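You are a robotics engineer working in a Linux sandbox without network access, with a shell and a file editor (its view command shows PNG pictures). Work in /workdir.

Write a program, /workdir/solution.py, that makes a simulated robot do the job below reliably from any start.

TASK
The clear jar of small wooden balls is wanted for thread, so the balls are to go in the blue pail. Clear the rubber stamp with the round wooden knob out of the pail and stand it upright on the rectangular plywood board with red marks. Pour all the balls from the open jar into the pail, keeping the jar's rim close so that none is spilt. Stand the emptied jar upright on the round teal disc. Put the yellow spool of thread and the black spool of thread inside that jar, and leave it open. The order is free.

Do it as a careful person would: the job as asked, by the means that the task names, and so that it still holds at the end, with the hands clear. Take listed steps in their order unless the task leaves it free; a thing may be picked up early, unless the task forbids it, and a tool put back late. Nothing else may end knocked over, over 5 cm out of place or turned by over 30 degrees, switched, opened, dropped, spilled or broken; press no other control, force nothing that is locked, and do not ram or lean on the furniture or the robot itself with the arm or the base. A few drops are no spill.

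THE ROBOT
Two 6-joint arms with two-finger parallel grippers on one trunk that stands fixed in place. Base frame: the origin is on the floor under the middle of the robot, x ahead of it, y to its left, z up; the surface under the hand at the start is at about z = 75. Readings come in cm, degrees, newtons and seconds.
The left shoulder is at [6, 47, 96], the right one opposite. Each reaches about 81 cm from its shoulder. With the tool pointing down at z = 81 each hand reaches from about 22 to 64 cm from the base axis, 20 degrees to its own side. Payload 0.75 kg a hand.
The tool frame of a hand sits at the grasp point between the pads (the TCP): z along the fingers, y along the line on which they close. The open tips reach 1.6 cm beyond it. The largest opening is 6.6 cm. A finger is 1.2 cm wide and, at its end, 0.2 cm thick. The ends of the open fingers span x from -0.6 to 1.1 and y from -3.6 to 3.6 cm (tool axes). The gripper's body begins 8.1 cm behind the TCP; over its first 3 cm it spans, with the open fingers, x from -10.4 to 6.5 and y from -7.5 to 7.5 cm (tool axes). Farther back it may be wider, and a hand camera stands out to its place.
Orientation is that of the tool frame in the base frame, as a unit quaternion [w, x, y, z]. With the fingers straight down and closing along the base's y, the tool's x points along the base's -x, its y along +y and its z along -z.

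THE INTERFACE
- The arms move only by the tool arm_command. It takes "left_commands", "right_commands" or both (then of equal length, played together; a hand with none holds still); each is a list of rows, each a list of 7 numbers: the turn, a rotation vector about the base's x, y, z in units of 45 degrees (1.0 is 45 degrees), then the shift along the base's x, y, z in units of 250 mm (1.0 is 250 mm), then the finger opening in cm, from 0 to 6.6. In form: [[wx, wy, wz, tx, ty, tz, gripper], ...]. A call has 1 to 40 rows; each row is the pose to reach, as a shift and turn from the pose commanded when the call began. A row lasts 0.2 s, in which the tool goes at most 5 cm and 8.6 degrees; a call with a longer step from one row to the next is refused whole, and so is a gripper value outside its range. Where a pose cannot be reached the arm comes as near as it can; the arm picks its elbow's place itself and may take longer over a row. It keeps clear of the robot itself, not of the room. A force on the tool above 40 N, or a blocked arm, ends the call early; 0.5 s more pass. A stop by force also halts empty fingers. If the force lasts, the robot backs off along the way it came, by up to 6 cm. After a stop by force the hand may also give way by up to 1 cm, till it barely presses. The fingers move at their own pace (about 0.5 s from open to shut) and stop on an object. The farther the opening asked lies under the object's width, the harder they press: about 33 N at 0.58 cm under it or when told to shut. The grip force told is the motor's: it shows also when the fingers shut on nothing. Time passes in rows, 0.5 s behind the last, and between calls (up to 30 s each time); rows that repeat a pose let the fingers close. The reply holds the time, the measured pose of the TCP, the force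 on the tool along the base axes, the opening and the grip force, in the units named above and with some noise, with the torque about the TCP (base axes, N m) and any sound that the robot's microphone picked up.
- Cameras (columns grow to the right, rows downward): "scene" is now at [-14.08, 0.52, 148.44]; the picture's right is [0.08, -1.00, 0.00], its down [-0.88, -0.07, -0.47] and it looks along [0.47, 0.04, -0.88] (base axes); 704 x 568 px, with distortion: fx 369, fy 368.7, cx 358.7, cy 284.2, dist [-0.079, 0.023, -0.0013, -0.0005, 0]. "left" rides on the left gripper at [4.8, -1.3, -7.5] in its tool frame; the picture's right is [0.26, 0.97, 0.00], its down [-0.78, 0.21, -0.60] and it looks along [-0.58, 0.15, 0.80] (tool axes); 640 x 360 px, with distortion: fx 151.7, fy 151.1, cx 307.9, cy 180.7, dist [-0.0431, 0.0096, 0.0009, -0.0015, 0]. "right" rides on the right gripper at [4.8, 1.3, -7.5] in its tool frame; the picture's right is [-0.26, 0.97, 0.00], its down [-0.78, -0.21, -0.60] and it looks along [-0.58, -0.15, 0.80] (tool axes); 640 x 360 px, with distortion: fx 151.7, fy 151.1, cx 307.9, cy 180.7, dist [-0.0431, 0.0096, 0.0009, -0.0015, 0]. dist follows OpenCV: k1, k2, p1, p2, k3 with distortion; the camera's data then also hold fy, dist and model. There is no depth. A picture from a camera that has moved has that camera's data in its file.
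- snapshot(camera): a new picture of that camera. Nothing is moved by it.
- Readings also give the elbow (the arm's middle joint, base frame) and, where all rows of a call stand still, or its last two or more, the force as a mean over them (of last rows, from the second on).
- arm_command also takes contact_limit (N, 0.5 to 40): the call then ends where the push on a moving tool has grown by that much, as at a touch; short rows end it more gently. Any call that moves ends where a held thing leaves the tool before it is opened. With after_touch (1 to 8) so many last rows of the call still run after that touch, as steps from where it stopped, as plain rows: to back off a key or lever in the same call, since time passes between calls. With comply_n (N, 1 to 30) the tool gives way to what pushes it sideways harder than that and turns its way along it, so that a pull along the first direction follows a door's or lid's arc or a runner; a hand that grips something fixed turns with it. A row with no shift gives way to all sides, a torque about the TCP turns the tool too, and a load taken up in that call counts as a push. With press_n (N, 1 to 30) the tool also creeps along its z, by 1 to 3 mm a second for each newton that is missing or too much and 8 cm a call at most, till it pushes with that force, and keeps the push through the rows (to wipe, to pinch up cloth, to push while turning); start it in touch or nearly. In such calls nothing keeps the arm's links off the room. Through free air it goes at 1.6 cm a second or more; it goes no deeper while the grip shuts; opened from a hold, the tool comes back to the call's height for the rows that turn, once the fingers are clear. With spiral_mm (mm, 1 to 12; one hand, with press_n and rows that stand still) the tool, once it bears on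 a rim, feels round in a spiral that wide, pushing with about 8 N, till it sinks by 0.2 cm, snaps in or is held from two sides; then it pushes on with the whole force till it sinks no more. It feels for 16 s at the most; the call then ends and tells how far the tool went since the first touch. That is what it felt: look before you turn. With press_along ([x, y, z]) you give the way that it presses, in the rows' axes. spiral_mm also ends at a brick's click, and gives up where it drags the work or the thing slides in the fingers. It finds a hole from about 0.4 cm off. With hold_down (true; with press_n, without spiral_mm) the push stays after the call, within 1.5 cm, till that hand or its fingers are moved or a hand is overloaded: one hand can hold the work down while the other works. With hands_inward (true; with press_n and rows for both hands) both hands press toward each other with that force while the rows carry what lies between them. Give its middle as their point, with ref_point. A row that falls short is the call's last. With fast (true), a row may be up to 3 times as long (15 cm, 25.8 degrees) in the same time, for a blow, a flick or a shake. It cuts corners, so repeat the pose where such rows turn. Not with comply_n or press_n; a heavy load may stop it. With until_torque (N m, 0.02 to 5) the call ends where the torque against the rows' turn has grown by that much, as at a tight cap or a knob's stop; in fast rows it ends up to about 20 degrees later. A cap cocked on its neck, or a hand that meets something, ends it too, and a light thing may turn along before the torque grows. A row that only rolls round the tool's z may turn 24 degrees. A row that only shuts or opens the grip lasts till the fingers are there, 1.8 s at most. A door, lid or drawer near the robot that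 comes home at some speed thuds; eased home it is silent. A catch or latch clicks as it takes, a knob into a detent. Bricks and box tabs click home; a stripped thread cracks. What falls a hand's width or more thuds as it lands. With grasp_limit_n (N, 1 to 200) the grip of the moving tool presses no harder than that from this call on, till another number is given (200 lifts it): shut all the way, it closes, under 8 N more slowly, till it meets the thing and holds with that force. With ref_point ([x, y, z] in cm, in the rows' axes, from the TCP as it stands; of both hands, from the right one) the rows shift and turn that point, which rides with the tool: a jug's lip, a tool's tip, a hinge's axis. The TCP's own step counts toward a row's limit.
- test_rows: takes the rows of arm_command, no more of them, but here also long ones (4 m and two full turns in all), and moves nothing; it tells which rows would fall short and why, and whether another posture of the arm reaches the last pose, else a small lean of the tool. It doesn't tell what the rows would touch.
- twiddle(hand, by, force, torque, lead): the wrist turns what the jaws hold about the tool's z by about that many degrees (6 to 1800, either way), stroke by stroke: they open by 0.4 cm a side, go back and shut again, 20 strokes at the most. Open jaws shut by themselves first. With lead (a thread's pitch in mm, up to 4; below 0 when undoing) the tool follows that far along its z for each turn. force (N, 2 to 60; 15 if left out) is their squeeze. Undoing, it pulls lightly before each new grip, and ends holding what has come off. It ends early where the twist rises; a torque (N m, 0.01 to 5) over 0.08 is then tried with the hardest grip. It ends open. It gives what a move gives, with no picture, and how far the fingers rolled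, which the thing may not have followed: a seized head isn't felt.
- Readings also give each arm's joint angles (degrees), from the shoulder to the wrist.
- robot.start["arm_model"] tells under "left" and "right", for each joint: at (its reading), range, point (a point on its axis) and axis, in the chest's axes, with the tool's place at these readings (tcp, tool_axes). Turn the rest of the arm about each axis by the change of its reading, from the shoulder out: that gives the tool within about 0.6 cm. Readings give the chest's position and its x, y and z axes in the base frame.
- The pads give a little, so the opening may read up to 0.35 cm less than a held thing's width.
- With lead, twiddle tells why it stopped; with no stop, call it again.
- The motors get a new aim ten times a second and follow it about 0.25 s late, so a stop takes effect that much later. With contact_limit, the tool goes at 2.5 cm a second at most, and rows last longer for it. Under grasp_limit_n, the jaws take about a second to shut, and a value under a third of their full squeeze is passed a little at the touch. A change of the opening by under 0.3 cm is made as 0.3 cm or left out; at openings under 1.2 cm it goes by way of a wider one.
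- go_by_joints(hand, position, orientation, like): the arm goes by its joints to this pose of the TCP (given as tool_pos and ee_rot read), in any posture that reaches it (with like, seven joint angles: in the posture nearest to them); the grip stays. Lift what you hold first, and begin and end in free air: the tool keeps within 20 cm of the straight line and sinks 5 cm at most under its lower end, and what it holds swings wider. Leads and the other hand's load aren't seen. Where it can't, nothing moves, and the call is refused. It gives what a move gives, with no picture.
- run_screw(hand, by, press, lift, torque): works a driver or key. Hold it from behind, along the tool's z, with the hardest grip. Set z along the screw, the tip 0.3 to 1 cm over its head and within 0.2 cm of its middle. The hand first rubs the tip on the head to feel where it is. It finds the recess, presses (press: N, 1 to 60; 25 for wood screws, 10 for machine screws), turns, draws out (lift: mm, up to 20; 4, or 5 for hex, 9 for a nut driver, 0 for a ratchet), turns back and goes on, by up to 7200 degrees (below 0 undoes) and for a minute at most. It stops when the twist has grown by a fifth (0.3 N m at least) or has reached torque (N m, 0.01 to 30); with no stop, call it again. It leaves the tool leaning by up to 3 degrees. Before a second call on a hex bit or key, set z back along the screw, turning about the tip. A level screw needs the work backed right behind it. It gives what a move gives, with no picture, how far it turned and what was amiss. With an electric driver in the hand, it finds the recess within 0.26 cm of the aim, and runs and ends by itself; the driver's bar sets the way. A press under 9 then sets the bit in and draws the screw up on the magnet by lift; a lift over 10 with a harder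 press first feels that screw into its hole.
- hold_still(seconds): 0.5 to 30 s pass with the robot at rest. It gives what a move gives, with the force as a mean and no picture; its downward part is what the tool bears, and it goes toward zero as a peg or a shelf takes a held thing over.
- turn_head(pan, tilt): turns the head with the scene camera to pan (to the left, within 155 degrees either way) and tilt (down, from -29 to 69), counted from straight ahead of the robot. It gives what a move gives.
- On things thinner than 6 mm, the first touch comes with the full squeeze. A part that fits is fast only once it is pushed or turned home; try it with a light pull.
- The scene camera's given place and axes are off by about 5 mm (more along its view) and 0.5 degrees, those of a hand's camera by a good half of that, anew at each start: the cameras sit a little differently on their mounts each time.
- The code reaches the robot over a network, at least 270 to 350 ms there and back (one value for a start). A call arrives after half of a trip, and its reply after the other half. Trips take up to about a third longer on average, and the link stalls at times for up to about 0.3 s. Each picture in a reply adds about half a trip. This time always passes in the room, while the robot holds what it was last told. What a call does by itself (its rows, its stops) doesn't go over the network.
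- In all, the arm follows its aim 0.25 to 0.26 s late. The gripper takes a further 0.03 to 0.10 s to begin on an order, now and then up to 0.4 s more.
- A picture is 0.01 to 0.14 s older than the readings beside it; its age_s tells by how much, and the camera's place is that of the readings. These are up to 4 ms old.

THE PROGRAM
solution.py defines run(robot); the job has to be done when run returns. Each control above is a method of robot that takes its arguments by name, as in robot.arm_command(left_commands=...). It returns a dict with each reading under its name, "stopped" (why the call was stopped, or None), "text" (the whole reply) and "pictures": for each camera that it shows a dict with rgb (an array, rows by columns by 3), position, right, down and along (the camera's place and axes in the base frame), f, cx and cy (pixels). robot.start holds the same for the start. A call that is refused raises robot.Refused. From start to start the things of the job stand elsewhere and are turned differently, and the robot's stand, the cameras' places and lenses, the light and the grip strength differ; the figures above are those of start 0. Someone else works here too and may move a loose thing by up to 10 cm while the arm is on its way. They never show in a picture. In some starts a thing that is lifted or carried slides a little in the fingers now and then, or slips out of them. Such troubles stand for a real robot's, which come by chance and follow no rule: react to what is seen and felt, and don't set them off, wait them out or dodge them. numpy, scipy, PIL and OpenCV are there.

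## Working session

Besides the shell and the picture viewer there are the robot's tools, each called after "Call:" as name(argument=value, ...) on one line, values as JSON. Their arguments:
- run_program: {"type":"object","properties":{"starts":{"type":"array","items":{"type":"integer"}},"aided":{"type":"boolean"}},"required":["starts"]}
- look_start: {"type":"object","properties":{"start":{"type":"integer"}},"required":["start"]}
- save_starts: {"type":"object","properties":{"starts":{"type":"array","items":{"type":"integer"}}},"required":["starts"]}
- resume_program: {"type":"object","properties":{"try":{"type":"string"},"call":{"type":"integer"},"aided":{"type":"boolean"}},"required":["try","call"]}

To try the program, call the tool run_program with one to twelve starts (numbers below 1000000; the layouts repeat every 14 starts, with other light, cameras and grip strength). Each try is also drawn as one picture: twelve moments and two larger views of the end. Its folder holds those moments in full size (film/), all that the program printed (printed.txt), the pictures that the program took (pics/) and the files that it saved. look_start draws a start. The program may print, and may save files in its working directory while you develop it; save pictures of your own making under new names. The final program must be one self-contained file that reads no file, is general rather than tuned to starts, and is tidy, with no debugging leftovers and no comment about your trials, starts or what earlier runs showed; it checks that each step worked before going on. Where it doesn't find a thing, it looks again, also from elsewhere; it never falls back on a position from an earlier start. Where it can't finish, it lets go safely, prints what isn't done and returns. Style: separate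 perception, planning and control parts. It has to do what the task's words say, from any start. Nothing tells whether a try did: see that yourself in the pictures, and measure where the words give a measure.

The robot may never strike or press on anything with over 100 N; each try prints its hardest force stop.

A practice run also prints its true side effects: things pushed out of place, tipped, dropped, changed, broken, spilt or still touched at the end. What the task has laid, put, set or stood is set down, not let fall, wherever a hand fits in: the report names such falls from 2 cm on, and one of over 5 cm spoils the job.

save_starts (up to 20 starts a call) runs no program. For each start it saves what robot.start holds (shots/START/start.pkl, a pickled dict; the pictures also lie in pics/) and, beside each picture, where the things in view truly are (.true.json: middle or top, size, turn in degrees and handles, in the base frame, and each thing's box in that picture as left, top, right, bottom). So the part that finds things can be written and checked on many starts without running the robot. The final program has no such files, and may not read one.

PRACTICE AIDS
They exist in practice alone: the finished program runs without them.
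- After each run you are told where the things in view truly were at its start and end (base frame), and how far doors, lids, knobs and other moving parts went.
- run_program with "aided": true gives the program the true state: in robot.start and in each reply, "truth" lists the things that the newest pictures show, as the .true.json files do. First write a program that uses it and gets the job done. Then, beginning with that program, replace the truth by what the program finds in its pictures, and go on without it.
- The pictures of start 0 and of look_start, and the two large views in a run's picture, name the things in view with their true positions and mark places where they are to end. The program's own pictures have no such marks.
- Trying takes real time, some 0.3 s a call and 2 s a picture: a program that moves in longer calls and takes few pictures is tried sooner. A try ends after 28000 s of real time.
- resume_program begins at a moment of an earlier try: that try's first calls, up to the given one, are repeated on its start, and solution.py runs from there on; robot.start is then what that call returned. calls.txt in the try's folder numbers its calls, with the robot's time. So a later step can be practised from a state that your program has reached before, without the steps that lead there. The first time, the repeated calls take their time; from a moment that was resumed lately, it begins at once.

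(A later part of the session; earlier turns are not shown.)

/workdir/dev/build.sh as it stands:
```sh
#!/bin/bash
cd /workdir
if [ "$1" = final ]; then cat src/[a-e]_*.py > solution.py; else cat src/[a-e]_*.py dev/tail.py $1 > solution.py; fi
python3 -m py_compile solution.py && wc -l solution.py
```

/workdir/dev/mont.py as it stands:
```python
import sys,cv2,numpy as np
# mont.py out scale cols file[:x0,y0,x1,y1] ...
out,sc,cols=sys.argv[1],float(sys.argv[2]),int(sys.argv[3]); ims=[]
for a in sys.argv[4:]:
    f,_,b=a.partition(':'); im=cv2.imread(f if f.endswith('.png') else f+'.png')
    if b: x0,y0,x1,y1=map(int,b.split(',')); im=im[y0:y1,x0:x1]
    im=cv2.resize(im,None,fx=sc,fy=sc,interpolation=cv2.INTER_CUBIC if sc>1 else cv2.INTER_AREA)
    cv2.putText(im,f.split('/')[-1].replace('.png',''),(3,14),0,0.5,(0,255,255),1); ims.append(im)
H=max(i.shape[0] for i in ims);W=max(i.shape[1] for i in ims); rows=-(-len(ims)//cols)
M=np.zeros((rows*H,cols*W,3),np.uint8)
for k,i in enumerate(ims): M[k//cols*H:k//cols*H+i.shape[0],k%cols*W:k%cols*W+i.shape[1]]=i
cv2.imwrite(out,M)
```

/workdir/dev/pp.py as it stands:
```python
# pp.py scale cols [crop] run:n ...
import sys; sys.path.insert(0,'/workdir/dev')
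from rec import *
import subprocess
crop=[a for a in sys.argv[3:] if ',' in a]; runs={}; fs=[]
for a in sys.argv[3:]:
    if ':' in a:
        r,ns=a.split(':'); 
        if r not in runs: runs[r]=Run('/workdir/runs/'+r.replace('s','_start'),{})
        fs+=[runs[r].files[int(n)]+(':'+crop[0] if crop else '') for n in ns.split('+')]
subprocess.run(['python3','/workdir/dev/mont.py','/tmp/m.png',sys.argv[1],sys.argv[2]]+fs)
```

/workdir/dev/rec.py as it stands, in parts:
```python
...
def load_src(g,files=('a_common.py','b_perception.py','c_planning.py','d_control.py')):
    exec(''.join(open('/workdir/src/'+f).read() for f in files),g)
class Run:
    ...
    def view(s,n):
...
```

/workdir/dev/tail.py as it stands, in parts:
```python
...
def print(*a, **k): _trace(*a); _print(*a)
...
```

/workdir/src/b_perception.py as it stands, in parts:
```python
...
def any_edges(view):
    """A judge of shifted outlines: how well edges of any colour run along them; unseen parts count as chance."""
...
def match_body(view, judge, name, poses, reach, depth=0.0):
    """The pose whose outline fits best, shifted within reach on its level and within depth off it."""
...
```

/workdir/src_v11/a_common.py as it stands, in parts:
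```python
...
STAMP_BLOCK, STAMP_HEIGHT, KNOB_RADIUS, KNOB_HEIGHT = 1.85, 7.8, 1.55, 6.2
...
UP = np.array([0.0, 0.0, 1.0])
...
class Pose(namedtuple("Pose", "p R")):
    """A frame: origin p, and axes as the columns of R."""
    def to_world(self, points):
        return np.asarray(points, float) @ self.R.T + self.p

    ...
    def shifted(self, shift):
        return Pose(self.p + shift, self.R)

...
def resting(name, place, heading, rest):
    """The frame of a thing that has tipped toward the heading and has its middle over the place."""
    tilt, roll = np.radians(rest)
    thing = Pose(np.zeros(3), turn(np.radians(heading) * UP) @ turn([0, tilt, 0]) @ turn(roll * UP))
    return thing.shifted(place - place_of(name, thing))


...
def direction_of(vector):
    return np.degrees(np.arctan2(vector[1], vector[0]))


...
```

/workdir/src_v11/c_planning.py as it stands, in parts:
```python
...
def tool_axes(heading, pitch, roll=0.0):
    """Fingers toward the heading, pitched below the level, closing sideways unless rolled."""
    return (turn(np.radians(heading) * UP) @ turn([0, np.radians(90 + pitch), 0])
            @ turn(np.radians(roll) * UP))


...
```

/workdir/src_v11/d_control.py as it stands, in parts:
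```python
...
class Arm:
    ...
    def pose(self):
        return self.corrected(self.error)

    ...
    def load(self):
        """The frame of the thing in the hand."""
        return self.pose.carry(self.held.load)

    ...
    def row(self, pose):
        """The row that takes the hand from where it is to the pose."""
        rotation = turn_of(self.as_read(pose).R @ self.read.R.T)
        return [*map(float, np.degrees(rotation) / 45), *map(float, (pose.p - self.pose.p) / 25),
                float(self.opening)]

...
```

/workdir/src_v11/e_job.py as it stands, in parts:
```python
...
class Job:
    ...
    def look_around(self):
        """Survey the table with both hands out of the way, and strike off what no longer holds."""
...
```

```bash
cd /workdir && grep -v sink runs/017_start7/trace.txt | cut -c1-200 | head -120; cat dev/t_partial.py; cat dev/fake.py; cat dev/rec.py
```

```text
#1 t1  r turn_head -> [ 28.9  -20.45 116.78] F[ -8.  -9. -13.] w6.6
#2 t4 look_around/park/travel r 11 rows d[  1.06 -26.6   -4.74] g6.6 -> [ 30.29 -47.18 112.19] F[12.  2.  9.] w6.6
#3 look_around/head_view snapshot scene
   . things {'pail': [36.8, 11.8], 'board': [41.1, 34.5], 'disc': [40.2, -12.9], 'jar': [50.0, -34.7], 'yellow': [29.0, -4.8], 'black': [33.3, -23.7]} unseen set() []
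#4 t11 seek_stamp/look_down l 15 rows d[  6.61 -32.97 -13.76] g6.6 -> [ 36.56  13.96 101.36] F[ 12. -13.   4.] w6.6
#5 seek_stamp/look_down/look snapshot left
   . located [ 2.61  0.11 -2.69] [ 0.44  0.01 -0.21] matches 60 
   . rim [36.42 11.98 92.4 ] 0.60922265 [36.8  11.78 75.  ]
   . sight stamp 0.79 [0.79, 0.39, 0.47, 0.47, 0.3, 0.38, 0.35, 0.4, 0.43] (array([36.72, 11.71, 74.8 ]), 0, (0, 0))
#6 t23 take/settle l 6 rows d[-0.16 -2.38 -9.68] g5.4 -> [36.32 11.87 93.  ] F[-1.  2.  4.] w5.4
#7 t24 take/settle l 1 rows d[ 0.07 -0.29 -1.45] g5.4 -> [36.15 11.74 91.28] F[-10.  11.   1.] w5.4
#8 take/look snapshot left
   . sight stamp 0.76 [0.76] (array([36.84, 11.76, 75.6 ]), 0, (0, 0))
#9 t26 take/settle l 4 rows d[ 0.35 -0.07 -5.3 ] g5.4 -> [36.81 11.22 86.52] F[ 1. -2.  6.] w5.4
#10 t27 take/settle l 1 rows d[-0.31  0.41 -0.57] g5.4 -> [36.46 11.61 85.79] F[ 3. -4.  5.] w5.4
#11 take/look snapshot left
   . sight stamp 0.74 [0.74] (array([36.53, 11.97, 75.6 ]), 0, (0, 0))
#12 t30 take/settle l 2 rows d[-0.24  0.18 -2.8 ] g5.4 -> [36.28 11.86 83.16] F[ 3. -2.  5.] w5.4
#13 t31 take/settle l 1 rows d[-0.09 -0.03 -0.21] g5.4 -> [36.15 11.98 82.82] F[ 3. -3.  6.] w5.4
#14 t32 take/grasp/set_opening l 2 rows d[0. 0. 0.] g0.0 -> [36.1  12.01 82.81] F[-7.  7.  4.] w2.99
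#15 t34 take/withdraw l 4 rows d[0.  0.  6.6] g0.0 -> [35.77 12.36 87.1 ] F[  0.   1. -10.] w2.99
#16 t36  l 3 rows d[0. 0. 1.] g0.0 -> [35.93 12.14 89.63] F[-7. 12. -3.] w2.99
   . drop pail [36.37 12.15 89.22]
#17 t37 release/set_opening l 2 rows d[0. 0. 0.] g6.6 -> [36.   12.12 89.71] F[-3.  6. -1.] w6.59
Setback: the stamp slipped out of the fingers.
#18 t42 look_around/park/travel l 19 rows d[-6.44 34.87 22.7 ] g6.6 -> [ 30.36  46.77 112.89] F[12. -1.  8.] w6.59
#19 work/look_around/head_view snapshot scene
   . things {'pail': [36.9, 12.2], 'board': [41.1, 34.5], 'disc': [40.2, -12.9], 'jar': [50.0, -34.7], 'yellow': [29.0, -4.8], 'black': [33.3, -23.7], 'stamp': [36.4, 12.1]} unseen {'stamp'} []
#20 t48 clear_stamp/seek_stamp/look_down l 14 rows d[  5.91 -32.35  -9.83] g6.6 -> [ 35.8  14.5 103.5] F[2. 1. 7.] w6.59
#21 seek_stamp/look_down/look snapshot left
   . located [ 2.71 -0.16 -2.51] [ 0.53 -0.05 -0.43] matches 49 
   . rim [36.65 12.39 92.27] 0.6630634 [36.87 12.19 75.  ]
   . sight stamp 0.68 [0.58, 0.62, 0.5, 0.64, 0.42, 0.67, 0.52, 0.41, 0.68] (array([43.76, 10.49, 74.  ]), -36, (125, 90))
   . raise [42. 44. 75.] False 38.55267912547885 51.99999999999999 [ 0.27  2.73 -0.02]
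#22 t60 raise_up/take/travel l 13 rows d[  6.3   -2.78 -11.3 ] g6.0 -> [41.93 11.66 92.08] F[ 1. -2.  7.] w5.99
#23 t62 raise_up/take/settle l 2 rows d[ 0.13  0.07 -2.04] g6.0 -> [41.9  11.59 89.88] F[-3.  2.  4.] w5.99
#24 raise_up/take/look snapshot left
   . sight stamp 0.56 [0.56] (array([44.36, 11.  , 74.  ]), 12, (125, 90))
Setback: the stamp is no longer where it was.
#25 t68 look_around/park/travel l 18 rows d[-12.38  35.47  20.51] g6.0 -> [ 29.94  47.05 110.22] F[ 9. -2.  2.] w5.99
#26 work/look_around/head_view snapshot scene
   . things {'pail': [36.9, 12.2], 'board': [41.1, 34.5], 'disc': [40.2, -12.9], 'jar': [50.0, -34.7], 'yellow': [29.0, -4.8], 'black': [33.4, -23.7], 'stamp': [44.4, 11.0]} unseen {'stamp'} []
#27 t73 clear_stamp/seek_stamp/look_down l 14 rows d[  6.27 -32.58  -9.27] g6.6 -> [ 36.08  14.71 101.44] F[ 0. -1.  7.] w6.59
#28 seek_stamp/look_down/look snapshot left
   . located [ 1.58  1.31 -2.53] [ 0.45 -0.09  1.52] matches 29 
   . rim [36.17 12.15 94.23] 0.5829332 [36.9  12.18 75.  ]
   . sight stamp 0.68 [0.54, 0.61, 0.46, 0.65, 0.42, 0.68, 0.52, 0.37, 0.64] (array([40.54, 11.16, 76.2 ]), -24, (70, 0))
   . raise [42. 44. 75.] False 38.753434388584054 52.0 [-0.99  0.4   6.1 ]
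#29 t85 raise_up/take/travel l 13 rows d[  5.79  -3.81 -10.7 ] g6.0 -> [41.7  10.88 90.55] F[ 1. -2.  6.] w5.99
#30 t86 raise_up/take/settle l 2 rows d[ 0.14  0.04 -1.94] g6.0 -> [41.78 10.73 88.59] F[ 0. -3.  7.] w5.99
#31 raise_up/take/look snapshot left
   . sight stamp 0.47 [0.47] (array([40.39, 11.26, 75.2 ]), -18, (70, 0))
#32 t88 raise_up/take/settle l 3 rows d[-0.09  0.29 -4.94] g6.0 -> [41.72 11.05 83.85] F[ 1. -4.  6.] w5.99
#33 raise_up/take/look snapshot left
   . sight stamp 0.44 [0.44] None
Setback: the stamp is no longer where it was.
#34 t91 work/recover/withdraw l 4 rows d[0.   0.   5.91] g6.0 -> [41.4  11.66 87.15] F[  1.   1. -10.] w5.99
#35 t96 look_around/park/travel l 20 rows d[-11.85  35.43  25.53] g6.0 -> [ 30.44  46.51 114.66] F[12. -1.  8.] w5.99
#36 work/look_around/head_view snapshot scene
   . things {'pail': [36.9, 12.3], 'board': [41.1, 34.5], 'disc': [40.2, -12.9], 'jar': [50.1, -34.7], 'yellow': [29.0, -4.8], 'black': [33.3, -23.7], 'stamp': [40.4, 11.3]} unseen {'stamp'} []
#37 t102 clear_stamp/seek_stamp/look_down l 15 rows d[  5.85 -31.91 -11.33] g6.6 -> [ 35.88  14.6  103.41] F[ 5. -3.  6.] w6.59
#38 seek_stamp/look_down/look snapshot left
   . located [ 2.78 -0.2  -2.47] [ 0.6   0.03 -0.53] matches 55 
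   . rim [36.72 12.46 92.13] 0.63864017 [36.89 12.26 75.  ]
   . sight stamp 0.68 [0.6, 0.62, 0.49, 0.64, 0.39, 0.68, 0.53, 0.39, 0.66] (array([41.17, 11.74, 75.6 ]), -24, (70, 0))
   . raise [42. 44. 75.] False 37.69760013403317 52.0 [-0.99  0.4   6.1 ]
#39 t114 raise_up/take/travel l 13 rows d[  6.47  -3.22 -12.72] g6.0 -> [42.17 11.43 90.89] F[ 2. -2.  7.] w5.99
#40 t115 raise_up/take/settle l 2 rows d[ 0.13 -0.05 -2.3 ] g6.0 -> [42.2  11.3  88.51] F[-2. -0.  6.] w5.99
#41 raise_up/take/look snapshot left
   . sight stamp 0.47 [0.47] (array([40.91, 11.65, 75.2 ]), -18, (70, 0))
#42 t118 raise_up/take/settle l 3 rows d[-0.15 -0.   -4.89] g6.0 -> [42.27 11.3  83.73] F[ 1. -2.  5.] w5.99
#43 raise_up/take/look snapshot left
   . sight stamp 0.41 [0.41] None
Setback: the stamp is no longer where it was.
#44 t120 work/recover/withdraw l 4 rows d[0.   0.   5.98] g6.0 -> [41.73 11.86 87.18] F[ 1.  0. -9.] w5.99
#45 t125 look_around/park/travel l 20 rows d[-12.33  35.11  25.48] g6.0 -> [ 30.38  46.3  114.89] F[13. -1.  8.] w5.99
#46 work/look_around/head_view snapshot scene
   . things {'pail': [36.9, 12.1], 'board': [41.1, 34.5], 'disc': [40.2, -12.9], 'jar': [50.1, -34.7], 'yellow': [29.0, -4.8], 'black': [33.4, -23.7], 'stamp': [40.9, 11.7]} unseen {'stamp'} []
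#47 t131 clear_stamp/seek_stamp/look_down l 15 rows d[  5.73 -31.96 -11.58] g6.6 -> [ 35.72  14.31 103.17] F[ 5. -6.  6.] w6.59
#48 seek_stamp/look_down/look snapshot left
   . located [ 2.7  -0.3  -2.56] [ 0.57  0.04 -0.6 ] matches 55 
   . rim [36.74 12.47 92.08] 0.65999454 [36.87 12.13 75.  ]
   . sight stamp 0.69 [0.56, 0.64, 0.51, 0.66, 0.45, 0.69, 0.5, 0.39, 0.68] (array([41.08, 11.8 , 76.  ]), -24, (70, 0))
   . raise [42. 44. 75.] False 37.73109845566771 52.0 [-0.99  0.4   6.1 ]
#49 t144 raise_up/take/travel l 13 rows d[  6.57  -2.93 -12.01] g6.0 -> [42.14 11.72 91.82] F[ 2. -2.  7.] w5.99
#50 t145 raise_up/take/settle l 2 rows d[ 0.11 -0.3  -2.81] g6.0 -> [42.21 11.27 88.89] F[ 1. -2.  7.] w5.99
#51 raise_up/take/look snapshot left
   . sight stamp 0.48 [0.48] (array([40.78, 11.49, 75.2 ]), -18, (70, 0))
#52 t148 raise_up/take/settle l 3 rows d[-0.26 -0.13 -4.83] g6.0 -> [42.13 11.29 84.11] F[ 2. -2.  6.] w5.99
#53 raise_up/take/look snapshot left
   . sight stamp 0.43 [0.43] None
Setback: the stamp is no longer where it was.
#54 t150 work/recover/withdraw l 4 rows d[0.   0.   6.15] g6.0 -> [41.78 11.73 87.65] F[ -0.   2. -10.] w5.99
#55 t155 look_around/park/travel l 20 rows d[-12.35  35.23  25.43] g6.0 -> [ 30.15  46.47 115.28] F[11. -0.  8.] w5.99
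#56 work/look_around/head_view snapshot scene
   . things {'pail': [36.9, 12.2], 'board': [41.1, 34.5], 'disc': [40.2, -12.9], 'jar': [50.1, -34.7], 'yellow': [29.0, -4.8], 'black': [33.3, -23.7], 'stamp': [40.8, 11.5]} unseen {'stamp'} []
#57 t161 clear_stamp/seek_stamp/look_down l 15 rows d[  6.05 -32.04 -11.55] g6.6 -> [ 35.93  14.35 103.31] F[ 8. -9.  5.] w6.59
#58 seek_stamp/look_down/look snapshot left
   . located [ 2.88 -0.55 -2.6 ] [ 0.58  0.09 -0.96] matches 53 
   . rim [36.82 12.56 91.74] 0.65115285 [36.93 12.23 75.  ]
   . sight stamp 0.66 [0.59, 0.65, 0.54, 0.65, 0.44, 0.66, 0.5, 0.41, 0.66] (array([43.92, 10.54, 74.  ]), -36, (125, 90))
   . raise [42. 44. 75.] False 38.381332190629166 51.99999999999999 [ 0.27  2.73 -0.02]
#59 t173 raise_up/take/travel l 13 rows d[  6.24  -2.7  -11.19] g6.0 -> [41.99 11.62 93.02] F[ 1. -3.  6.] w5.99
#60 t174 raise_up/take/settle l 2 rows d[ 0.18  0.02 -2.98] g6.0 -> [42.05 11.52 89.9 ] F[ 1. -3.  7.] w5.99
#61 raise_up/take/look snapshot left
   . sight stamp 0.58 [0.58] (array([44.37, 11.33, 74.  ]), 12, (125, 90))
Setback: the stamp is no longer where it was.
#62 t179 look_around/park/travel l 18 rows d[-12.63  35.38  20.05] g6.0 -> [ 30.03  46.97 109.5 ] F[12. -1.  6.] w5.99
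#63 work/look_around/head_view snapshot scene
   . things {'pail': [36.9, 12.3], 'board': [41.1, 34.5], 'disc': [40.2, -12.9], 'jar': [50.0, -34.7], 'yellow': [29.0, -4.8], 'black': [33.3, -23.7], 'stamp': [44.4, 11.3]} unseen {'stamp'} []
#64 t185 clear_stamp/seek_stamp/look_down l 14 rows d[  6.14 -32.55  -8.95] g6.6 -> [ 35.77  14.77 101.24] F[ 0. -1.  6.] w6.59
#65 seek_stamp/look_down/look snapshot left
   . located [ 1.27  1.53 -2.58] [0.46 0.02 1.87] matches 30 
   . rim [36.09 12.23 94.55] 0.6100219 [36.9  12.27 75.  ]
   . sight stamp 0.71 [0.57, 0.58, 0.49, 0.65, 0.41, 0.71, 0.55, 0.43, 0.67] (array([40.48, 11.12, 76.4 ]), -24, (70, 0))
   . raise [42. 44. 75.] False 38.84027545974448 52.0 [-1.03  0.88  5.97]
#66 t199 raise_up/take/travel l 13 rows d[  6.1   -3.54 -10.7 ] g6.0 -> [41.68 10.92 90.28] F[ 1. -3.  5.] w5.99
#67 t200 raise_up/take/settle l 2 rows d[ 0.16  0.34 -1.82] g6.0 -> [41.79 11.16 88.51] F[ 1. -3.  6.] w5.99
#68 raise_up/take/look snapshot left
   . sight stamp 0.48 [0.48] (array([40.45, 11.39, 75.2 ]), -18, (70, 0))
import sys; sys.path.insert(0,'/workdir/dev')
from fake import *
load_src(globals())
from multiprocessing import Pool
old_edges=any_edges
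def new_edges(view):
    down, right = np.gradient(cv2.GaussianBlur(view.tint() * [1, 3, 3], (0, 0), 1.0), axis=(0, 1))
    size = np.sqrt((right ** 2 + down ** 2).sum(2)) + 1e-9
    field = ((right + 1j * down) ** 2).sum(2) / size / (size + 0.02)
    def judge(points, normals, shifts):
        along = view.project(points + 0.05 * np.cross(normals, unit(points - view.pose.p))) - view.project(points)
        wanted, places = (unit(along) @ [1j, -1]) ** 2, shifts[:, None] + points
        fit = view.sample(field.real, places) * wanted.real + view.sample(field.imag, places) * wanted.imag
        return np.nan_to_num(fit, nan=0.3).mean(-1)
    return judge
def one(job):
    global any_edges
    path,n=job; r=Run(path,globals()); v=r.view(n)
    tr=open(path+'/trace.txt').read()
    i=tr.index(f'\n#{n} ')
    prev=re.findall(r"sight stamp .*?\(array\(\[(.*?)\]\), [-\d]+, \((\d+), (\d+)\)\)",tr[:i])
    if not prev or 'sight stamp' not in tr[i:i+400]: return ''
    near=np.array(prev[-1][0].split(','),float); near[2]=75.4; rest=(int(prev[-1][1]),int(prev[-1][2]))
    out=f'{path[-11:]} #{n} {rest}'
    for any_edges in (old_edges,new_edges):
        t=find_body(v,'stamp',near,2.5,[rest]); out+=f" | {v.score:.2f} {None if t is None else (place_of('stamp',t)-near).round(2)}"
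    return out
jobs=[]
for path in sorted(glob.glob('/workdir/runs/01[356]_start*')):
    r=Run(path,globals()); ns=[n for n in r.find('take/look') if r.views[n]['hand']=='left']
    jobs+=[(path,n) for n in (ns[:8] if path[-2:] in('35','23','t0','46') else ns[1:2])]
with Pool(2) as p:
    for o in p.map(one,jobs): print(o)
import sys; sys.path.insert(0,'/workdir/dev')
from rec import *
class Fake:
    def __init__(s,g,hand,error=None):
        s.g=g; s.hand=hand; s.error=np.zeros(6) if error is None else error
        s.mount=g['Pose'](np.array([4.8,1.3 if hand=='right' else -1.3,-7.5]),np.eye(3))
    def as_read(s,pose): return s.g['Pose'](pose.p-s.error[3:],s.g['turn'](s.error[:3]).T@pose.R)
    def parking(s,wrist): return s.g['Arm'].parking(s,wrist)
import pickle,glob,os,re,sys,json
import numpy as np
def load_src(g,files=('a_common.py','b_perception.py','c_planning.py','d_control.py')):
    exec(''.join(open('/workdir/src/'+f).read() for f in files),g)
class Run:
    def __init__(s,path,g):
        s.g=g; s.path=path; s.d=pickle.load(open(path+'/log.pkl','rb'))
        files=sorted(f for f in glob.glob(path+'/pics/*.png') if not os.path.basename(f).startswith('000'))
        snaps=[i+1 for i,l in enumerate(s.d['log']) if l[0]=='snapshot']
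        s.files=dict(zip(snaps,files)); s.views={v['n']:v for v in s.d['views']}
    def caller(s,n): return s.d['log'][n-1][3]
    def view(s,n):
        import cv2
        g=s.g; name,kw,rep,c=s.d['log'][n-1]; pic=dict(rep['pictures'][kw['camera']]); pic['rgb']=cv2.imread(s.files[n])[...,::-1].copy()
        v=g['View'](pic); v.file=s.files[n]
        if n in s.views:
            r=s.views[n]; v.pose=g['Pose'](*r['pose']); v.tool=g['Pose'](*r['tool']); v.table=r['table']; v.width=r['width']; v.held=r['held']; v.error=r['error']
            v.hidden=np.unpackbits(r['hidden']).reshape(v.hidden.shape)
        else: v.table=g['table_colour'](v)
        return v
    def find(s,pat): return [n for n in s.files if re.search(pat,s.caller(n))]
def plain_view(g,png):
    import cv2
    pic=json.load(open(png[:-4]+'.json')); pic['rgb']=cv2.imread(png)[...,::-1].copy()
    v=g['View'](pic); v.table=g['table_colour'](v); return v
```

```bash
cd /workdir && ls runs/017_start9 runs/017_start9/film | head -40; python3 - <<'E'
import pickle
d=pickle.load(open('/workdir/runs/017_start9/log.pkl','rb'))
print(d['log'][80][2]['text'][:900])
print([k for k in d['start']])
E
grep -h "unload" runs/01[3-7]*/trace.txt | sed 's/.*F\[\(.*\)\] w.*/\1/' | awk '{print $NF}' | sed 's/\.//' | sort -n | uniq -c | tr '\n' ';'
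```

```text
runs/017_start9:
calls.txt
film
film.png
log.pkl
pics
printed.txt
solution.py
trace.txt

runs/017_start9/film:
00_0s.png
01_27s.png
02_46s.png
03_81s.png
04_108s.png
05_147s.png
06_181s.png
07_229s.png
08_265s.png
09_329s.png
10_394s.png
11_450s.png
t: 185.3
left_tool_pos: [31.13, 20.06, 81.9]
left_ee_rot: [-0.119, 0.878, 0.328, 0.328]
left_force: [-4.1, 10.4, 5.5]
left_torque: [0.26, 0.04, 0.21]
left_gripper_width: 5.96
left_gripper_force: 0.0
left_joint angles: [66.8, 27.6, 0.0, 112.1, -44.4, 63.4, -43.3]
left_elbow: [13.47, 29.39, 119.8]
left hand out of reach, approached as far as the arm can: row 2 (row 2: the arm would meet the robot's body; short by 0.3 cm and 0.0 degrees)
right_tool_pos: [29.96, -47.23, 112.37]
right_ee_rot: [0.017, 0.001, 1.0, 0.007]
right_force: [0.1, -0.1, 0.4]
right_torque: [0.02, -0.04, -0.01]
right_gripper_width: 6.6
right_gripper_force: 0.1
right_joint angles: [-1.2, -22.6, 0.0, 100.4, 0.9, 100.4, -1.1]
right_elbow: [-0.01, -46.92, 126.0]
left joints allow a turn about the tool's z of: [0.0, -210.0]
chest position: [-0.01, 0.0, 96.0]
chest axes: [[1.0, 0.0, 0.0], [0.0, 1.0, 0.0], [0.0, 0.0, 1.0]]
head
['stopped', 'text', 't', 'left_tool_pos', 'left_ee_rot', 'left_force', 'left_torque', 'left_gripper_width', 'left_gripper_force', 'left_joint angles', 'left_elbow', 'right_tool_pos', 'right_ee_rot', 'right_force', 'right_torque', 'right_gripper_width', 'right_gripper_force', 'right_joint angles', 'right_elbow', 'chest position', 'chest axes', 'head pan, tilt', 'truth', 'pictures', 'arm_model']
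      1 2;      2 4;      3 5;      6 6;      2 7;      4 8;      3 9;      7 10;      5 11;      5 12;      4 13;      4 14;      1 15;      1 16;
```

View /workdir/runs/017_start9/film/06_181s.png

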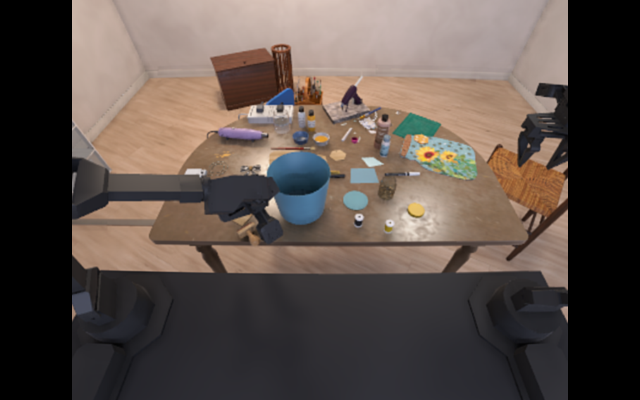

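```bash
cd /workdir && grep -h -B3 -A1 "set_down/unload" runs/016_start3[4-7]/trace.txt | cut -c1-170 | head -60; python3 dev/pp.py 1 2 017s7:21+24+31+33
```

```text
#28 t53 stand_stamp/set_down/sink l 1 rows d[ 0.01  0.02 -0.35] g0.0 -> [35.81 35.95 81.88] F[-6.  1.  8.] w2.83
#29 t54 stand_stamp/set_down/sink l 1 rows d[ 0.03  0.04 -0.35] g0.0 -> [35.88 35.96 81.77] F[-8.  2. 14.] w2.79
#30 t55 stand_stamp/set_down/sink l 1 rows d[-0.04  0.03 -0.35] g0.0 -> [35.92 35.99 81.61] F[-12.   3.  19.] w2.75
#31 t56 stand_stamp/set_down/unload l 1 rows d[0.  0.  0.4] g0.0 -> [35.91 35.99 81.58] F[-9.  2.  6.] w2.73
#32 t58 set_down/release/set_opening l 2 rows d[0. 0. 0.] g6.6 -> [35.78 36.12 81.33] F[-3.  2.  4.] w6.6
--
#78 t150 stand_jar/set_down/sink r 1 rows d[-0.1   0.02 -0.35] g0.0 -> [44.66 -9.47 80.41] F[ -9. -10.   9.] w5.24
#79 t151 stand_jar/set_down/sink r 1 rows d[-0.24  0.   -0.35] g0.0 -> [44.7  -9.42 80.4 ] F[ -8. -10.  11.] w5.24
#80 t152 stand_jar/set_down/sink r 1 rows d[-0.28 -0.05 -0.35] g0.0 -> [44.69 -9.44 80.41] F[-2. -7. 11.] w5.24
#81 t153 stand_jar/set_down/unload r 1 rows d[0.  0.  0.4] g0.0 -> [44.69 -9.43 80.41] F[ 0. -4.  6.] w5.24
#82 t155 set_down/release/set_opening r 2 rows d[0. 0. 0.] g6.6 -> [44.68 -9.43 80.42] F[ 0. -0.  0.] w6.6
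--
#27 t51 stand_stamp/set_down/sink l 1 rows d[ 0.02 -0.02 -0.35] g0.0 -> [43.09 34.66 82.88] F[-1.  0.  6.] w2.97
#28 t52 stand_stamp/set_down/sink l 1 rows d[ 0.14 -0.02 -0.35] g0.0 -> [43.28 34.59 82.84] F[-3. -1. 12.] w2.97
#29 t53 stand_stamp/set_down/sink l 1 rows d[-0.05  0.05 -0.35] g0.0 -> [43.4  34.55 82.8 ] F[-7.  3. 19.] w2.97
#30 t54 stand_stamp/set_down/unload l 1 rows d[0.  0.  0.4] g0.0 -> [43.42 34.55 82.81] F[-8.  3. 10.] w2.97
#31 t55 set_down/release/set_opening l 2 rows d[0. 0. 0.] g6.6 -> [43.24 34.57 82.46] F[1. 0. 6.] w6.58
--
#79 t147 stand_jar/set_down/sink r 1 rows d[ 0.02  0.05 -0.35] g0.0 -> [ 47.63 -10.09  80.71] F[-11.  -8.  10.] w5.39
#80 t148 stand_jar/set_down/sink r 1 rows d[-0.11 -0.11 -0.35] g0.0 -> [ 47.71 -10.03  80.69] F[-6. -4. 10.] w5.39
#81 t149 stand_jar/set_down/sink r 1 rows d[-0.19 -0.17 -0.35] g0.0 -> [ 47.72 -10.05  80.67] F[ 0. -0. 10.] w5.39
#82 t150 stand_jar/set_down/unload r 1 rows d[0.  0.  0.4] g0.0 -> [ 47.71 -10.08  80.64] F[7. 3. 7.] w5.39
#83 t152 set_down/release/set_opening r 2 rows d[0. 0. 0.] g6.6 -> [ 47.72 -10.07  80.64] F[-1.  0.  2.] w6.58
--
#30 t52 stand_stamp/set_down/sink l 1 rows d[-0.09  0.07 -0.35] g0.0 -> [45.4  30.92 83.79] F[ 0.  1. 11.] w2.92
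#31 t53 stand_stamp/set_down/sink l 1 rows d[-0.18 -0.   -0.35] g0.0 -> [45.31 31.08 83.67] F[-3.  3. 14.] w2.96
#32 t54 stand_stamp/set_down/sink l 1 rows d[-0.09 -0.16 -0.35] g0.0 -> [45.3  31.14 83.58] F[-9.  7. 18.] w2.96
#33 t55 stand_stamp/set_down/unload l 1 rows d[0.  0.  0.4] g0.0 -> [45.1  31.22 83.51] F[-12.   8.  13.] w2.96
#34 t57 set_down/release/set_opening l 2 rows d[0. 0. 0.] g6.6 -> [45.08 31.22 83.53] F[-4.  2. -0.] w6.55
--
#81 t145 stand_jar/set_down/sink r 1 rows d[ 0.15 -0.02 -0.35] g0.0 -> [ 49.9  -11.03  80.  ] F[-12.  -6.   8.] w5.18
#82 t146 stand_jar/set_down/sink r 1 rows d[ 0.03 -0.11 -0.35] g0.0 -> [ 50.   -11.03  80.02] F[-11.  -7.  10.] w5.18
#83 t147 stand_jar/set_down/sink r 1 rows d[-0.07 -0.11 -0.35] g0.0 -> [ 50.11 -11.03  80.01] F[-7. -2. 10.] w5.18
#84 t148 stand_jar/set_down/unload r 1 rows d[0.  0.  0.4] g0.0 -> [ 50.12 -11.08  79.97] F[-3. -0.  5.] w5.18
#85 t149 set_down/release/set_opening r 2 rows d[0. 0. 0.] g6.6 -> [ 50.11 -11.15  79.89] F[-4. -1.  4.] w6.59
```

View /tmp/m.png

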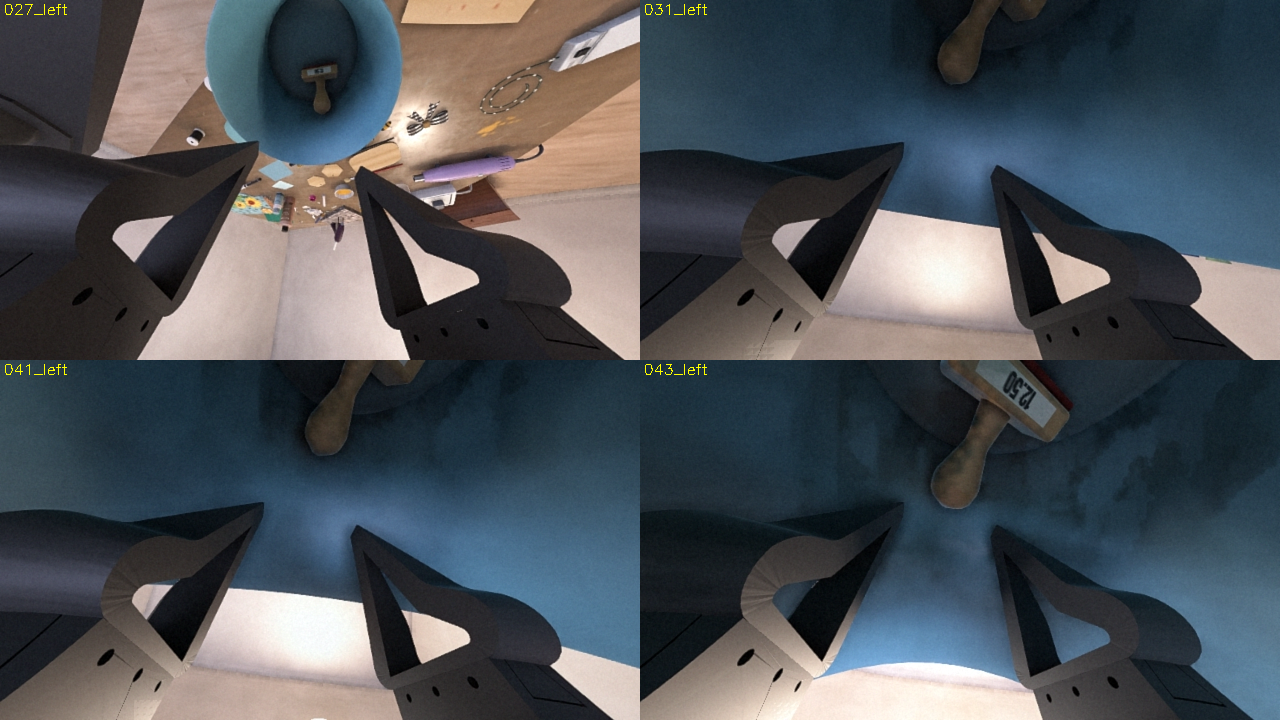

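```bash
cd /workdir && cat > /tmp/t1.py <<'E'
import sys; sys.path.insert(0,'/workdir/dev')
from fake import *
load_src(globals())
r=Run('/workdir/runs/017_start7',globals())
print([t for t in r.d['log'][20][2]['truth'] if 'stamp' in str(t)])
for n,reach in ((21,7),(24,3.5),(31,2.5),(33,2.5),(41,2.5),(43,2.5)):
    v=r.view(n); out=f'#{n}'
    for rest in [(t,0) for t in (30,40,45,50,55,60,65,70,80)]+[(125,90)]:
        poses=[resting('stamp',np.array([41.0,11.6,75.4]),h,rest) for h in range(-60,30,12)]
        m=match_body(v,any_edges(v),'stamp',poses,reach,1.4)
        out+=f" | {rest[0]} {m.score:.2f} {round(direction_of(m.pose.R[:,2]))} {m.pose.to_world(KNOB_HEIGHT*UP).round(1)}" if rest[0] in(40,50,60,70) else f" | {rest[0]} {m.score:.2f}"
    print(out)
E
python3 /tmp/t1.py
```

```text
[{'name': 'price stamp', 'centre': [41.2, 11.9, 78.7], 'size': [6.2, 3.2, 7.8], 'yaw': -114.0, 'tilt': 55, 'foot_top_z': [75.2, 82.3]}]
#21 | 30 0.50 | 40 0.58 -24 [41.7 11.5 81.8] | 45 0.62 | 50 0.67 -24 [42.7 11.  80.5] | 55 0.71 | 60 0.73 -24 [43.1 10.8 79.9] | 65 0.72 | 70 0.71 -24 [43.1 10.7 79.4] | 80 0.70 | 125 0.71
#24 | 30 0.46 | 40 0.46 -36 [42.3 10.7 81. ] | 45 0.45 | 50 0.49 -24 [42.3 10.8 81.1] | 55 0.52 | 60 0.52 -24 [42.7 10.7 80.5] | 65 0.50 | 70 0.50 -18 [42.9 10.8 80.2] | 80 0.45 | 125 0.69
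#31 | 30 0.39 | 40 0.40 -3 [40.1 10.4 81.4] | 45 0.45 | 50 0.50 -24 [41.9 10.7 79.3] | 55 0.53 | 60 0.54 -21 [42.4 10.6 78.9] | 65 0.50 | 70 0.50 -18 [42.5 10.6 78.6] | 80 0.48 | 125 0.48
#33 | 30 0.34 | 40 0.35 -27 [41.3 11.1 79.8] | 45 0.35 | 50 0.40 -24 [41.  10.6 79.9] | 55 0.55 | 60 0.57 -24 [42.6 10.7 78.9] | 65 0.52 | 70 0.46 -24 [42.3 10.7 79.2] | 80 0.45 | 125 0.38
#41 | 30 0.38 | 40 0.40 18 [40.7 10.7 81.4] | 45 0.45 | 50 0.51 -24 [42.4 10.9 79.5] | 55 0.53 | 60 0.54 -21 [42.9 10.9 79.1] | 65 0.51 | 70 0.51 -18 [43.  11.  78.6] | 80 0.46 | 125 0.57
#43 | 30 0.32 | 40 0.35 -30 [40.2 11.7 81. ] | 45 0.35 | 50 0.35 6 [40.6 10.8 80.3] | 55 0.42 | 60 0.50 -21 [42.9 11.  78.9] | 65 0.50 | 70 0.46 -18 [42.4 11.  79.4] | 80 0.33 | 125 0.34
```

```bash
cd /workdir && grep -H "sight stamp" runs/*/trace.txt | grep -v "(0, 0))" | grep -v None | awk -F'[/:]' '{run=$2; n=split($0,a,"("); print run, a[n]}' | sort | uniq -c; grep -l "'tilt'" runs/*/printed.txt | head -3
```

```text
      1 011_start0 [32.98, 28.64, 75.  ]), 33, 0)
      1 011_start0 [33.05, 28.64, 76.2 ]), 33, 0)
      1 011_start0 [33.25, 28.64, 74.4 ]), 33, 0)
      1 011_start0 [33.26, 28.74, 75.  ]), 33, 0)
      1 011_start0 [33.28, 28.89, 75.6 ]), 33, 0)
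      1 011_start0 [33.34, 28.68, 74.8 ]), 33, 0)
      1 011_start0 [33.37, 28.85, 75.4 ]), 33, 0)
      1 011_start0 [33.38,  3.48, 75.4 ]), 105, 0)
      1 011_start0 [33.38,  3.55, 75.2 ]), 105, 0)
      1 011_start0 [33.39, 28.67, 74.8 ]), 33, 0)
      1 011_start0 [33.4 , 28.76, 74.8 ]), 30, 0)
      1 011_start0 [33.47, 28.76, 75.  ]), 33, 0)
      1 011_start0 [33.49,  3.48, 75.4 ]), 105, 0)
      1 011_start0 [33.49, 29.06, 76.2 ]), 33, 0)
      1 011_start0 [33.52, 28.7 , 74.8 ]), 33, 0)
      1 011_start0 [33.54, 28.85, 75.  ]), 33, 0)
      1 011_start0 [33.65, 30.9 , 75.8 ]), 123, 0)
      1 011_start0 [33.74, 28.43, 76.2 ]), 33, 0)
      1 011_start0 [33.81, 31.13, 73.8 ]), 123, 0)
      1 011_start0 [33.83, 29.04, 73.6 ]), 33, 0)
      1 011_start0 [33.97, 29.33, 75.2 ]), -147, 50)
      1 011_start0 [34.15, 29.31, 75.  ]), -147, 50)
      1 011_start0 [34.32, 29.35, 75.  ]), -147, 50)
      1 011_start0 [34.33, 29.36, 74.8 ]), -144, 50)
      1 011_start0 [34.34, 29.31, 75.  ]), -147, 50)
      1 011_start11 [47.79, 11.81, 75.6 ]), 0, 0)
      1 011_start11 [47.92, 11.82, 74.6 ]), 3, 0)
      1 011_start11 [48.12, 11.85, 75.8 ]), 6, 0)
      1 011_start11 [52.64, 41.56, 75.  ]), 24, 0)
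      1 011_start12 [35.64, 30.8 , 75.4 ]), 147, 0)
      1 011_start12 [40.92,  5.61, 74.8 ]), 126, 0)
      1 011_start12 [40.92,  5.76, 75.6 ]), 126, 0)
      1 011_start12 [41.21,  5.86, 75.4 ]), 129, 0)
      1 011_start14 [34.26,  3.99, 75.6 ]), 102, 0)
      1 011_start14 [34.37,  4.06, 75.  ]), 105, 0)
      1 011_start14 [34.42,  4.  , 75.2 ]), 105, 0)
      1 011_start14 [39.29, 26.59, 75.4 ]), 123, 0)
      1 011_start18 [36.05, 40.87, 76.  ]), 30, 0)
      1 011_start18 [39.96, 17.37, 75.8 ]), 3, 0)
      1 011_start18 [40.17, 17.4 , 75.4 ]), 3, 0)
      1 011_start18 [40.24, 17.58, 74.4 ]), 6, 0)
      1 011_start19 [40.11,  8.34, 75.2 ]), 0, 0)
      1 011_start19 [40.13,  8.38, 75.6 ]), 0, 0)
      1 011_start19 [40.17,  8.42, 75.2 ]), -3, 0)
      1 011_start19 [46.27, 35.99, 75.  ]), 33, 0)
      1 011_start4 [35.19, 40.87, 75.2 ]), 33, 0)
      1 011_start4 [39.13, 17.12, 75.4 ]), 6, 0)
      1 011_start4 [39.13, 17.19, 75.4 ]), 6, 0)
      1 011_start4 [39.13, 17.37, 74.8 ]), 6, 0)
      1 011_start8 [42.46,  6.73, 74.8 ]), 0, 0)
      1 011_start8 [42.66,  6.77, 75.6 ]), 3, 0)
      1 011_start8 [42.8 ,  6.84, 75.4 ]), 3, 0)
      1 011_start8 [43.52, 35.18, 75.8 ]), 42, 0)
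      1 011_start8 [43.59, 35.38, 75.4 ]), 45, 0)
      1 011_start8 [43.62, 35.46, 76.4 ]), 45, 0)
      1 011_start8 [43.62, 35.53, 75.6 ]), 45, 0)
      1 011_start8 [43.88, 35.1 , 74.2 ]), 42, 0)
      1 011_start8 [44.44, 34.9 , 76.4 ]), 30, 0)
      1 011_start8 [44.47, 35.13, 75.8 ]), 33, 0)
      1 011_start8 [44.54, 34.68, 75.2 ]), 33, 0)
      1 011_start8 [44.57, 35.23, 76.4 ]), 36, 0)
      1 011_start8 [44.64, 35.35, 75.6 ]), 36, 0)
      1 011_start8 [44.73, 35.84, 76.  ]), 36, 0)
      1 011_start8 [44.74, 35.57, 76.  ]), 36, 0)
      1 011_start8 [44.79, 35.81, 74.6 ]), 33, 0)
      1 011_start8 [44.86, 34.88, 76.2 ]), 30, 0)
      1 011_start8 [44.89, 35.04, 74.2 ]), 36, 0)
      1 011_start8 [44.89, 35.84, 76.2 ]), 36, 0)
      1 011_start8 [44.93, 34.77, 74.4 ]), 30, 0)
      1 011_start8 [44.93, 35.5 , 75.4 ]), 36, 0)
      1 011_start8 [44.96, 35.29, 74.2 ]), 36, 0)
      1 011_start8 [44.99, 35.41, 74.2 ]), 42, 0)
      1 011_start8 [45.03, 35.37, 76.2 ]), 27, 0)
      1 011_start8 [45.06, 35.54, 76.4 ]), 33, 0)
      1 011_start8 [45.27, 35.71, 75.4 ]), 33, 0)
      1 011_start8 [45.32, 35.5 , 74.6 ]), 30, 0)
      1 011_start8 [45.44, 35.74, 75.8 ]), 33, 0)
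      1 012_start0 [ 30.05, -13.03,  73.6 ]), 6, 0)
      1 012_start0 [ 30.64, -11.8 ,  76.4 ]), -108, 90)
      1 012_start0 [ 30.77, -12.25,  75.2 ]), -108, 90)
      1 012_start0 [ 30.78, -12.03,  76.4 ]), -114, 90)
      1 012_start0 [ 31.48, -12.94,  73.8 ]), -114, 90)
      1 012_start0 [ 31.48, -13.05,  73.6 ]), -114, 90)
      1 012_start0 [30.74,  2.25, 75.2 ]), -156, 90)
      1 012_start0 [30.84,  3.11, 74.4 ]), -144, 90)
      1 012_start0 [33.42,  3.39, 75.2 ]), 102, 0)
      1 012_start0 [33.44,  3.37, 75.6 ]), 102, 0)
      1 012_start0 [33.64,  3.5 , 75.2 ]), 105, 0)
      1 012_start11 [47.73, 11.85, 75.4 ]), 0, 0)
      1 012_start11 [47.8 , 11.74, 75.2 ]), 3, 0)
      1 012_start11 [47.87, 11.96, 75.2 ]), 0, 0)
      1 012_start11 [52.79, 41.52, 74.8 ]), 30, 0)
      1 012_start18 [35.88, 40.77, 76.  ]), 33, 0)
      1 012_start18 [39.95, 17.38, 75.6 ]), 3, 0)
      1 012_start18 [40.12, 17.32, 75.6 ]), 3, 0)
      1 012_start18 [40.22, 17.53, 74.6 ]), 6, 0)
      1 012_start8 [42.3 ,  6.91, 75.4 ]), -3, 0)
      1 012_start8 [42.54,  7.  , 75.2 ]), 0, 0)
      1 012_start8 [42.67,  6.95, 75.2 ]), 0, 0)
      1 012_start8 [44.49, 34.84, 75.2 ]), 33, 0)
      9 013_start0 109, 90))
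      8 016_start35 90, 0))
      6 017_start0 90, 0))
     11 017_start1 90, 0))
      6 017_start11 90, 0))
      6 017_start12 90, 0))
     11 017_start13 90, 0))
      3 017_start2 90, 0))
      6 017_start3 90, 0))
      4 017_start7 125, 90))
     15 017_start7 70, 0))
      1 017_start9 109, 90))
     21 017_start9 90, 0))
runs/002_start0/printed.txt
```

```bash
cd /workdir && cat > dev/x_probe.py <<'E'

def _run(robot):
    job = Job(robot); arm = job.left
    job.look_around()
    raw = robot._r
    for y in (10, 25):
      for x in (8, 12, 14, 16, 18):
        top = Pose(np.array([x, y, 104.0]), tool_axes(0, 90))
        rows = [arm.row(top)] + [arm.row(top.shifted(-k * UP)) for k in range(1, 34)]
        t = raw.test_rows(left_commands=rows)
        print(x, y, str(t["text"] if isinstance(t, dict) else t)[:260])
E
dev/build.sh dev/x_probe.py
```

```text
1770 solution.py
```

Call:
run_program(starts=[9], aided=true)

```text
start 9: the program ran to its end; ended at 14 s after 14 calls; force stops 0; side effects: none; picture: runs/018_start9/film.png
truly, at the start (base frame, cm): price stamp middle [47.0, 7.0, 79.3], turned -90.0 degrees; plywood offcut middle [45.6, 31.6, 75.3], turned 59.0 degrees; craft ball jar middle [52.6, -23.4, 79.0], turned -174.0 degrees; slop pail middle [47.0, 7.0, 83.5], turned -90.0 degrees; teal wooden round middle [49.8, -12.1, 75.2], turned -95.0 degrees; thread spool middle [37.1, -21.9, 77.1], turned 11.0 degrees; thread spool middle [39.5, -12.2, 77.1], turned -77.0 degrees
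truly, at the end (base frame, cm): price stamp middle [47.0, 7.0, 79.3], turned -90.0 degrees; plywood offcut middle [45.6, 31.6, 75.3], turned 59.0 degrees; craft ball jar middle [52.6, -23.4, 79.0], turned -174.0 degrees; slop pail middle [47.0, 7.0, 83.5], turned -90.0 degrees; teal wooden round middle [49.8, -12.1, 75.2], turned -95.0 degrees; thread spool middle [37.1, -21.9, 77.1], turned 11.0 degrees; thread spool middle [39.5, -12.2, 77.1], turned -77.0 degrees; craft ball jar lid middle [45.0, -33.0, 75.6], turned -90.0 degrees
8 10 left hand would fall short: row 21, 22, 23, 24, 25, 26, 27, 28, 29, 30, 31, 32, 33, 34 (row 21: the arm would meet the robot's body; short by 1.0 cm and 0.0 degrees; no clear posture reaches the last pose from here)
12 10 left hand would fall short: row 21, 22, 23, 24, 25, 26, 27, 28, 29, 30, 31, 32, 33, 34 (row 21: the arm would meet the robot's body; short by 1.0 cm and 0.0 degrees; no clear posture reaches the last pose from here)
14 10 left hand would fall short: row 21, 22, 23, 24, 25, 26, 27, 28, 29, 30, 31, 32, 33, 34 (row 21: the arm would meet the robot's body; short by 1.0 cm and 0.0 degrees; no clear posture reaches the last pose from here)
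16 10 left hand would fall short: row 21, 22, 23, 24, 25, 26, 27, 28, 29, 30, 31, 32, 33, 34 (row 21: the arm would meet the robot's body; short by 1.0 cm and 0.0 degrees; no clear posture reaches the last pose from here)
18 10 left hand would fall short: row 21, 22, 23, 24, 25, 26, 27, 28, 29, 30, 31, 32, 33, 34 (row 21: the arm would meet the robot's body; short by 1.0 cm and 0.0 degrees; no clear posture reaches the last pose from here)
8 25 left hand would fall short: row 21, 22, 23, 24, 25, 26, 27, 28, 29, 30, 31, 32, 33, 34 (row 21: the arm would meet the robot's body; short by 1.0 cm and 0.0 degrees; no clear posture reaches the last pose from here)
12 25 left hand would fall short: row 21, 22, 23, 24, 25, 26, 27, 28, 29, 30, 31, 32, 33, 34 (row 21: the arm would meet the robot's body; short by 1.0 cm and 0.0 degrees; no clear posture reaches the last pose from here)
14 25 left hand would fall short: row 21, 22, 23, 24, 25, 26, 27, 28, 29, 30, 31, 32, 33, 34 (row 21: the arm would meet the robot's body; short by 1.0 cm and 0.0 degrees; no clear posture reaches the last pose from here)
16 25 left hand would fall short: row 21, 22, 23, 24, 25, 26, 27, 28, 29, 30, 31, 32, 33, 34 (row 21: the arm would meet the robot's body; short by 1.0 cm and 0.0 degrees; no clear posture reaches the last pose from here)
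18 25 left hand would fall short: row 21, 22, 23, 24, 25, 26, 27, 28, 29, 30, 31, 32, 33, 34 (row 21: the arm would meet the robot's body; short by 1.0 cm and 0.0 degrees; no clear posture reaches the last pose from here)
calls 4 real 24 s cpu 2 s
```

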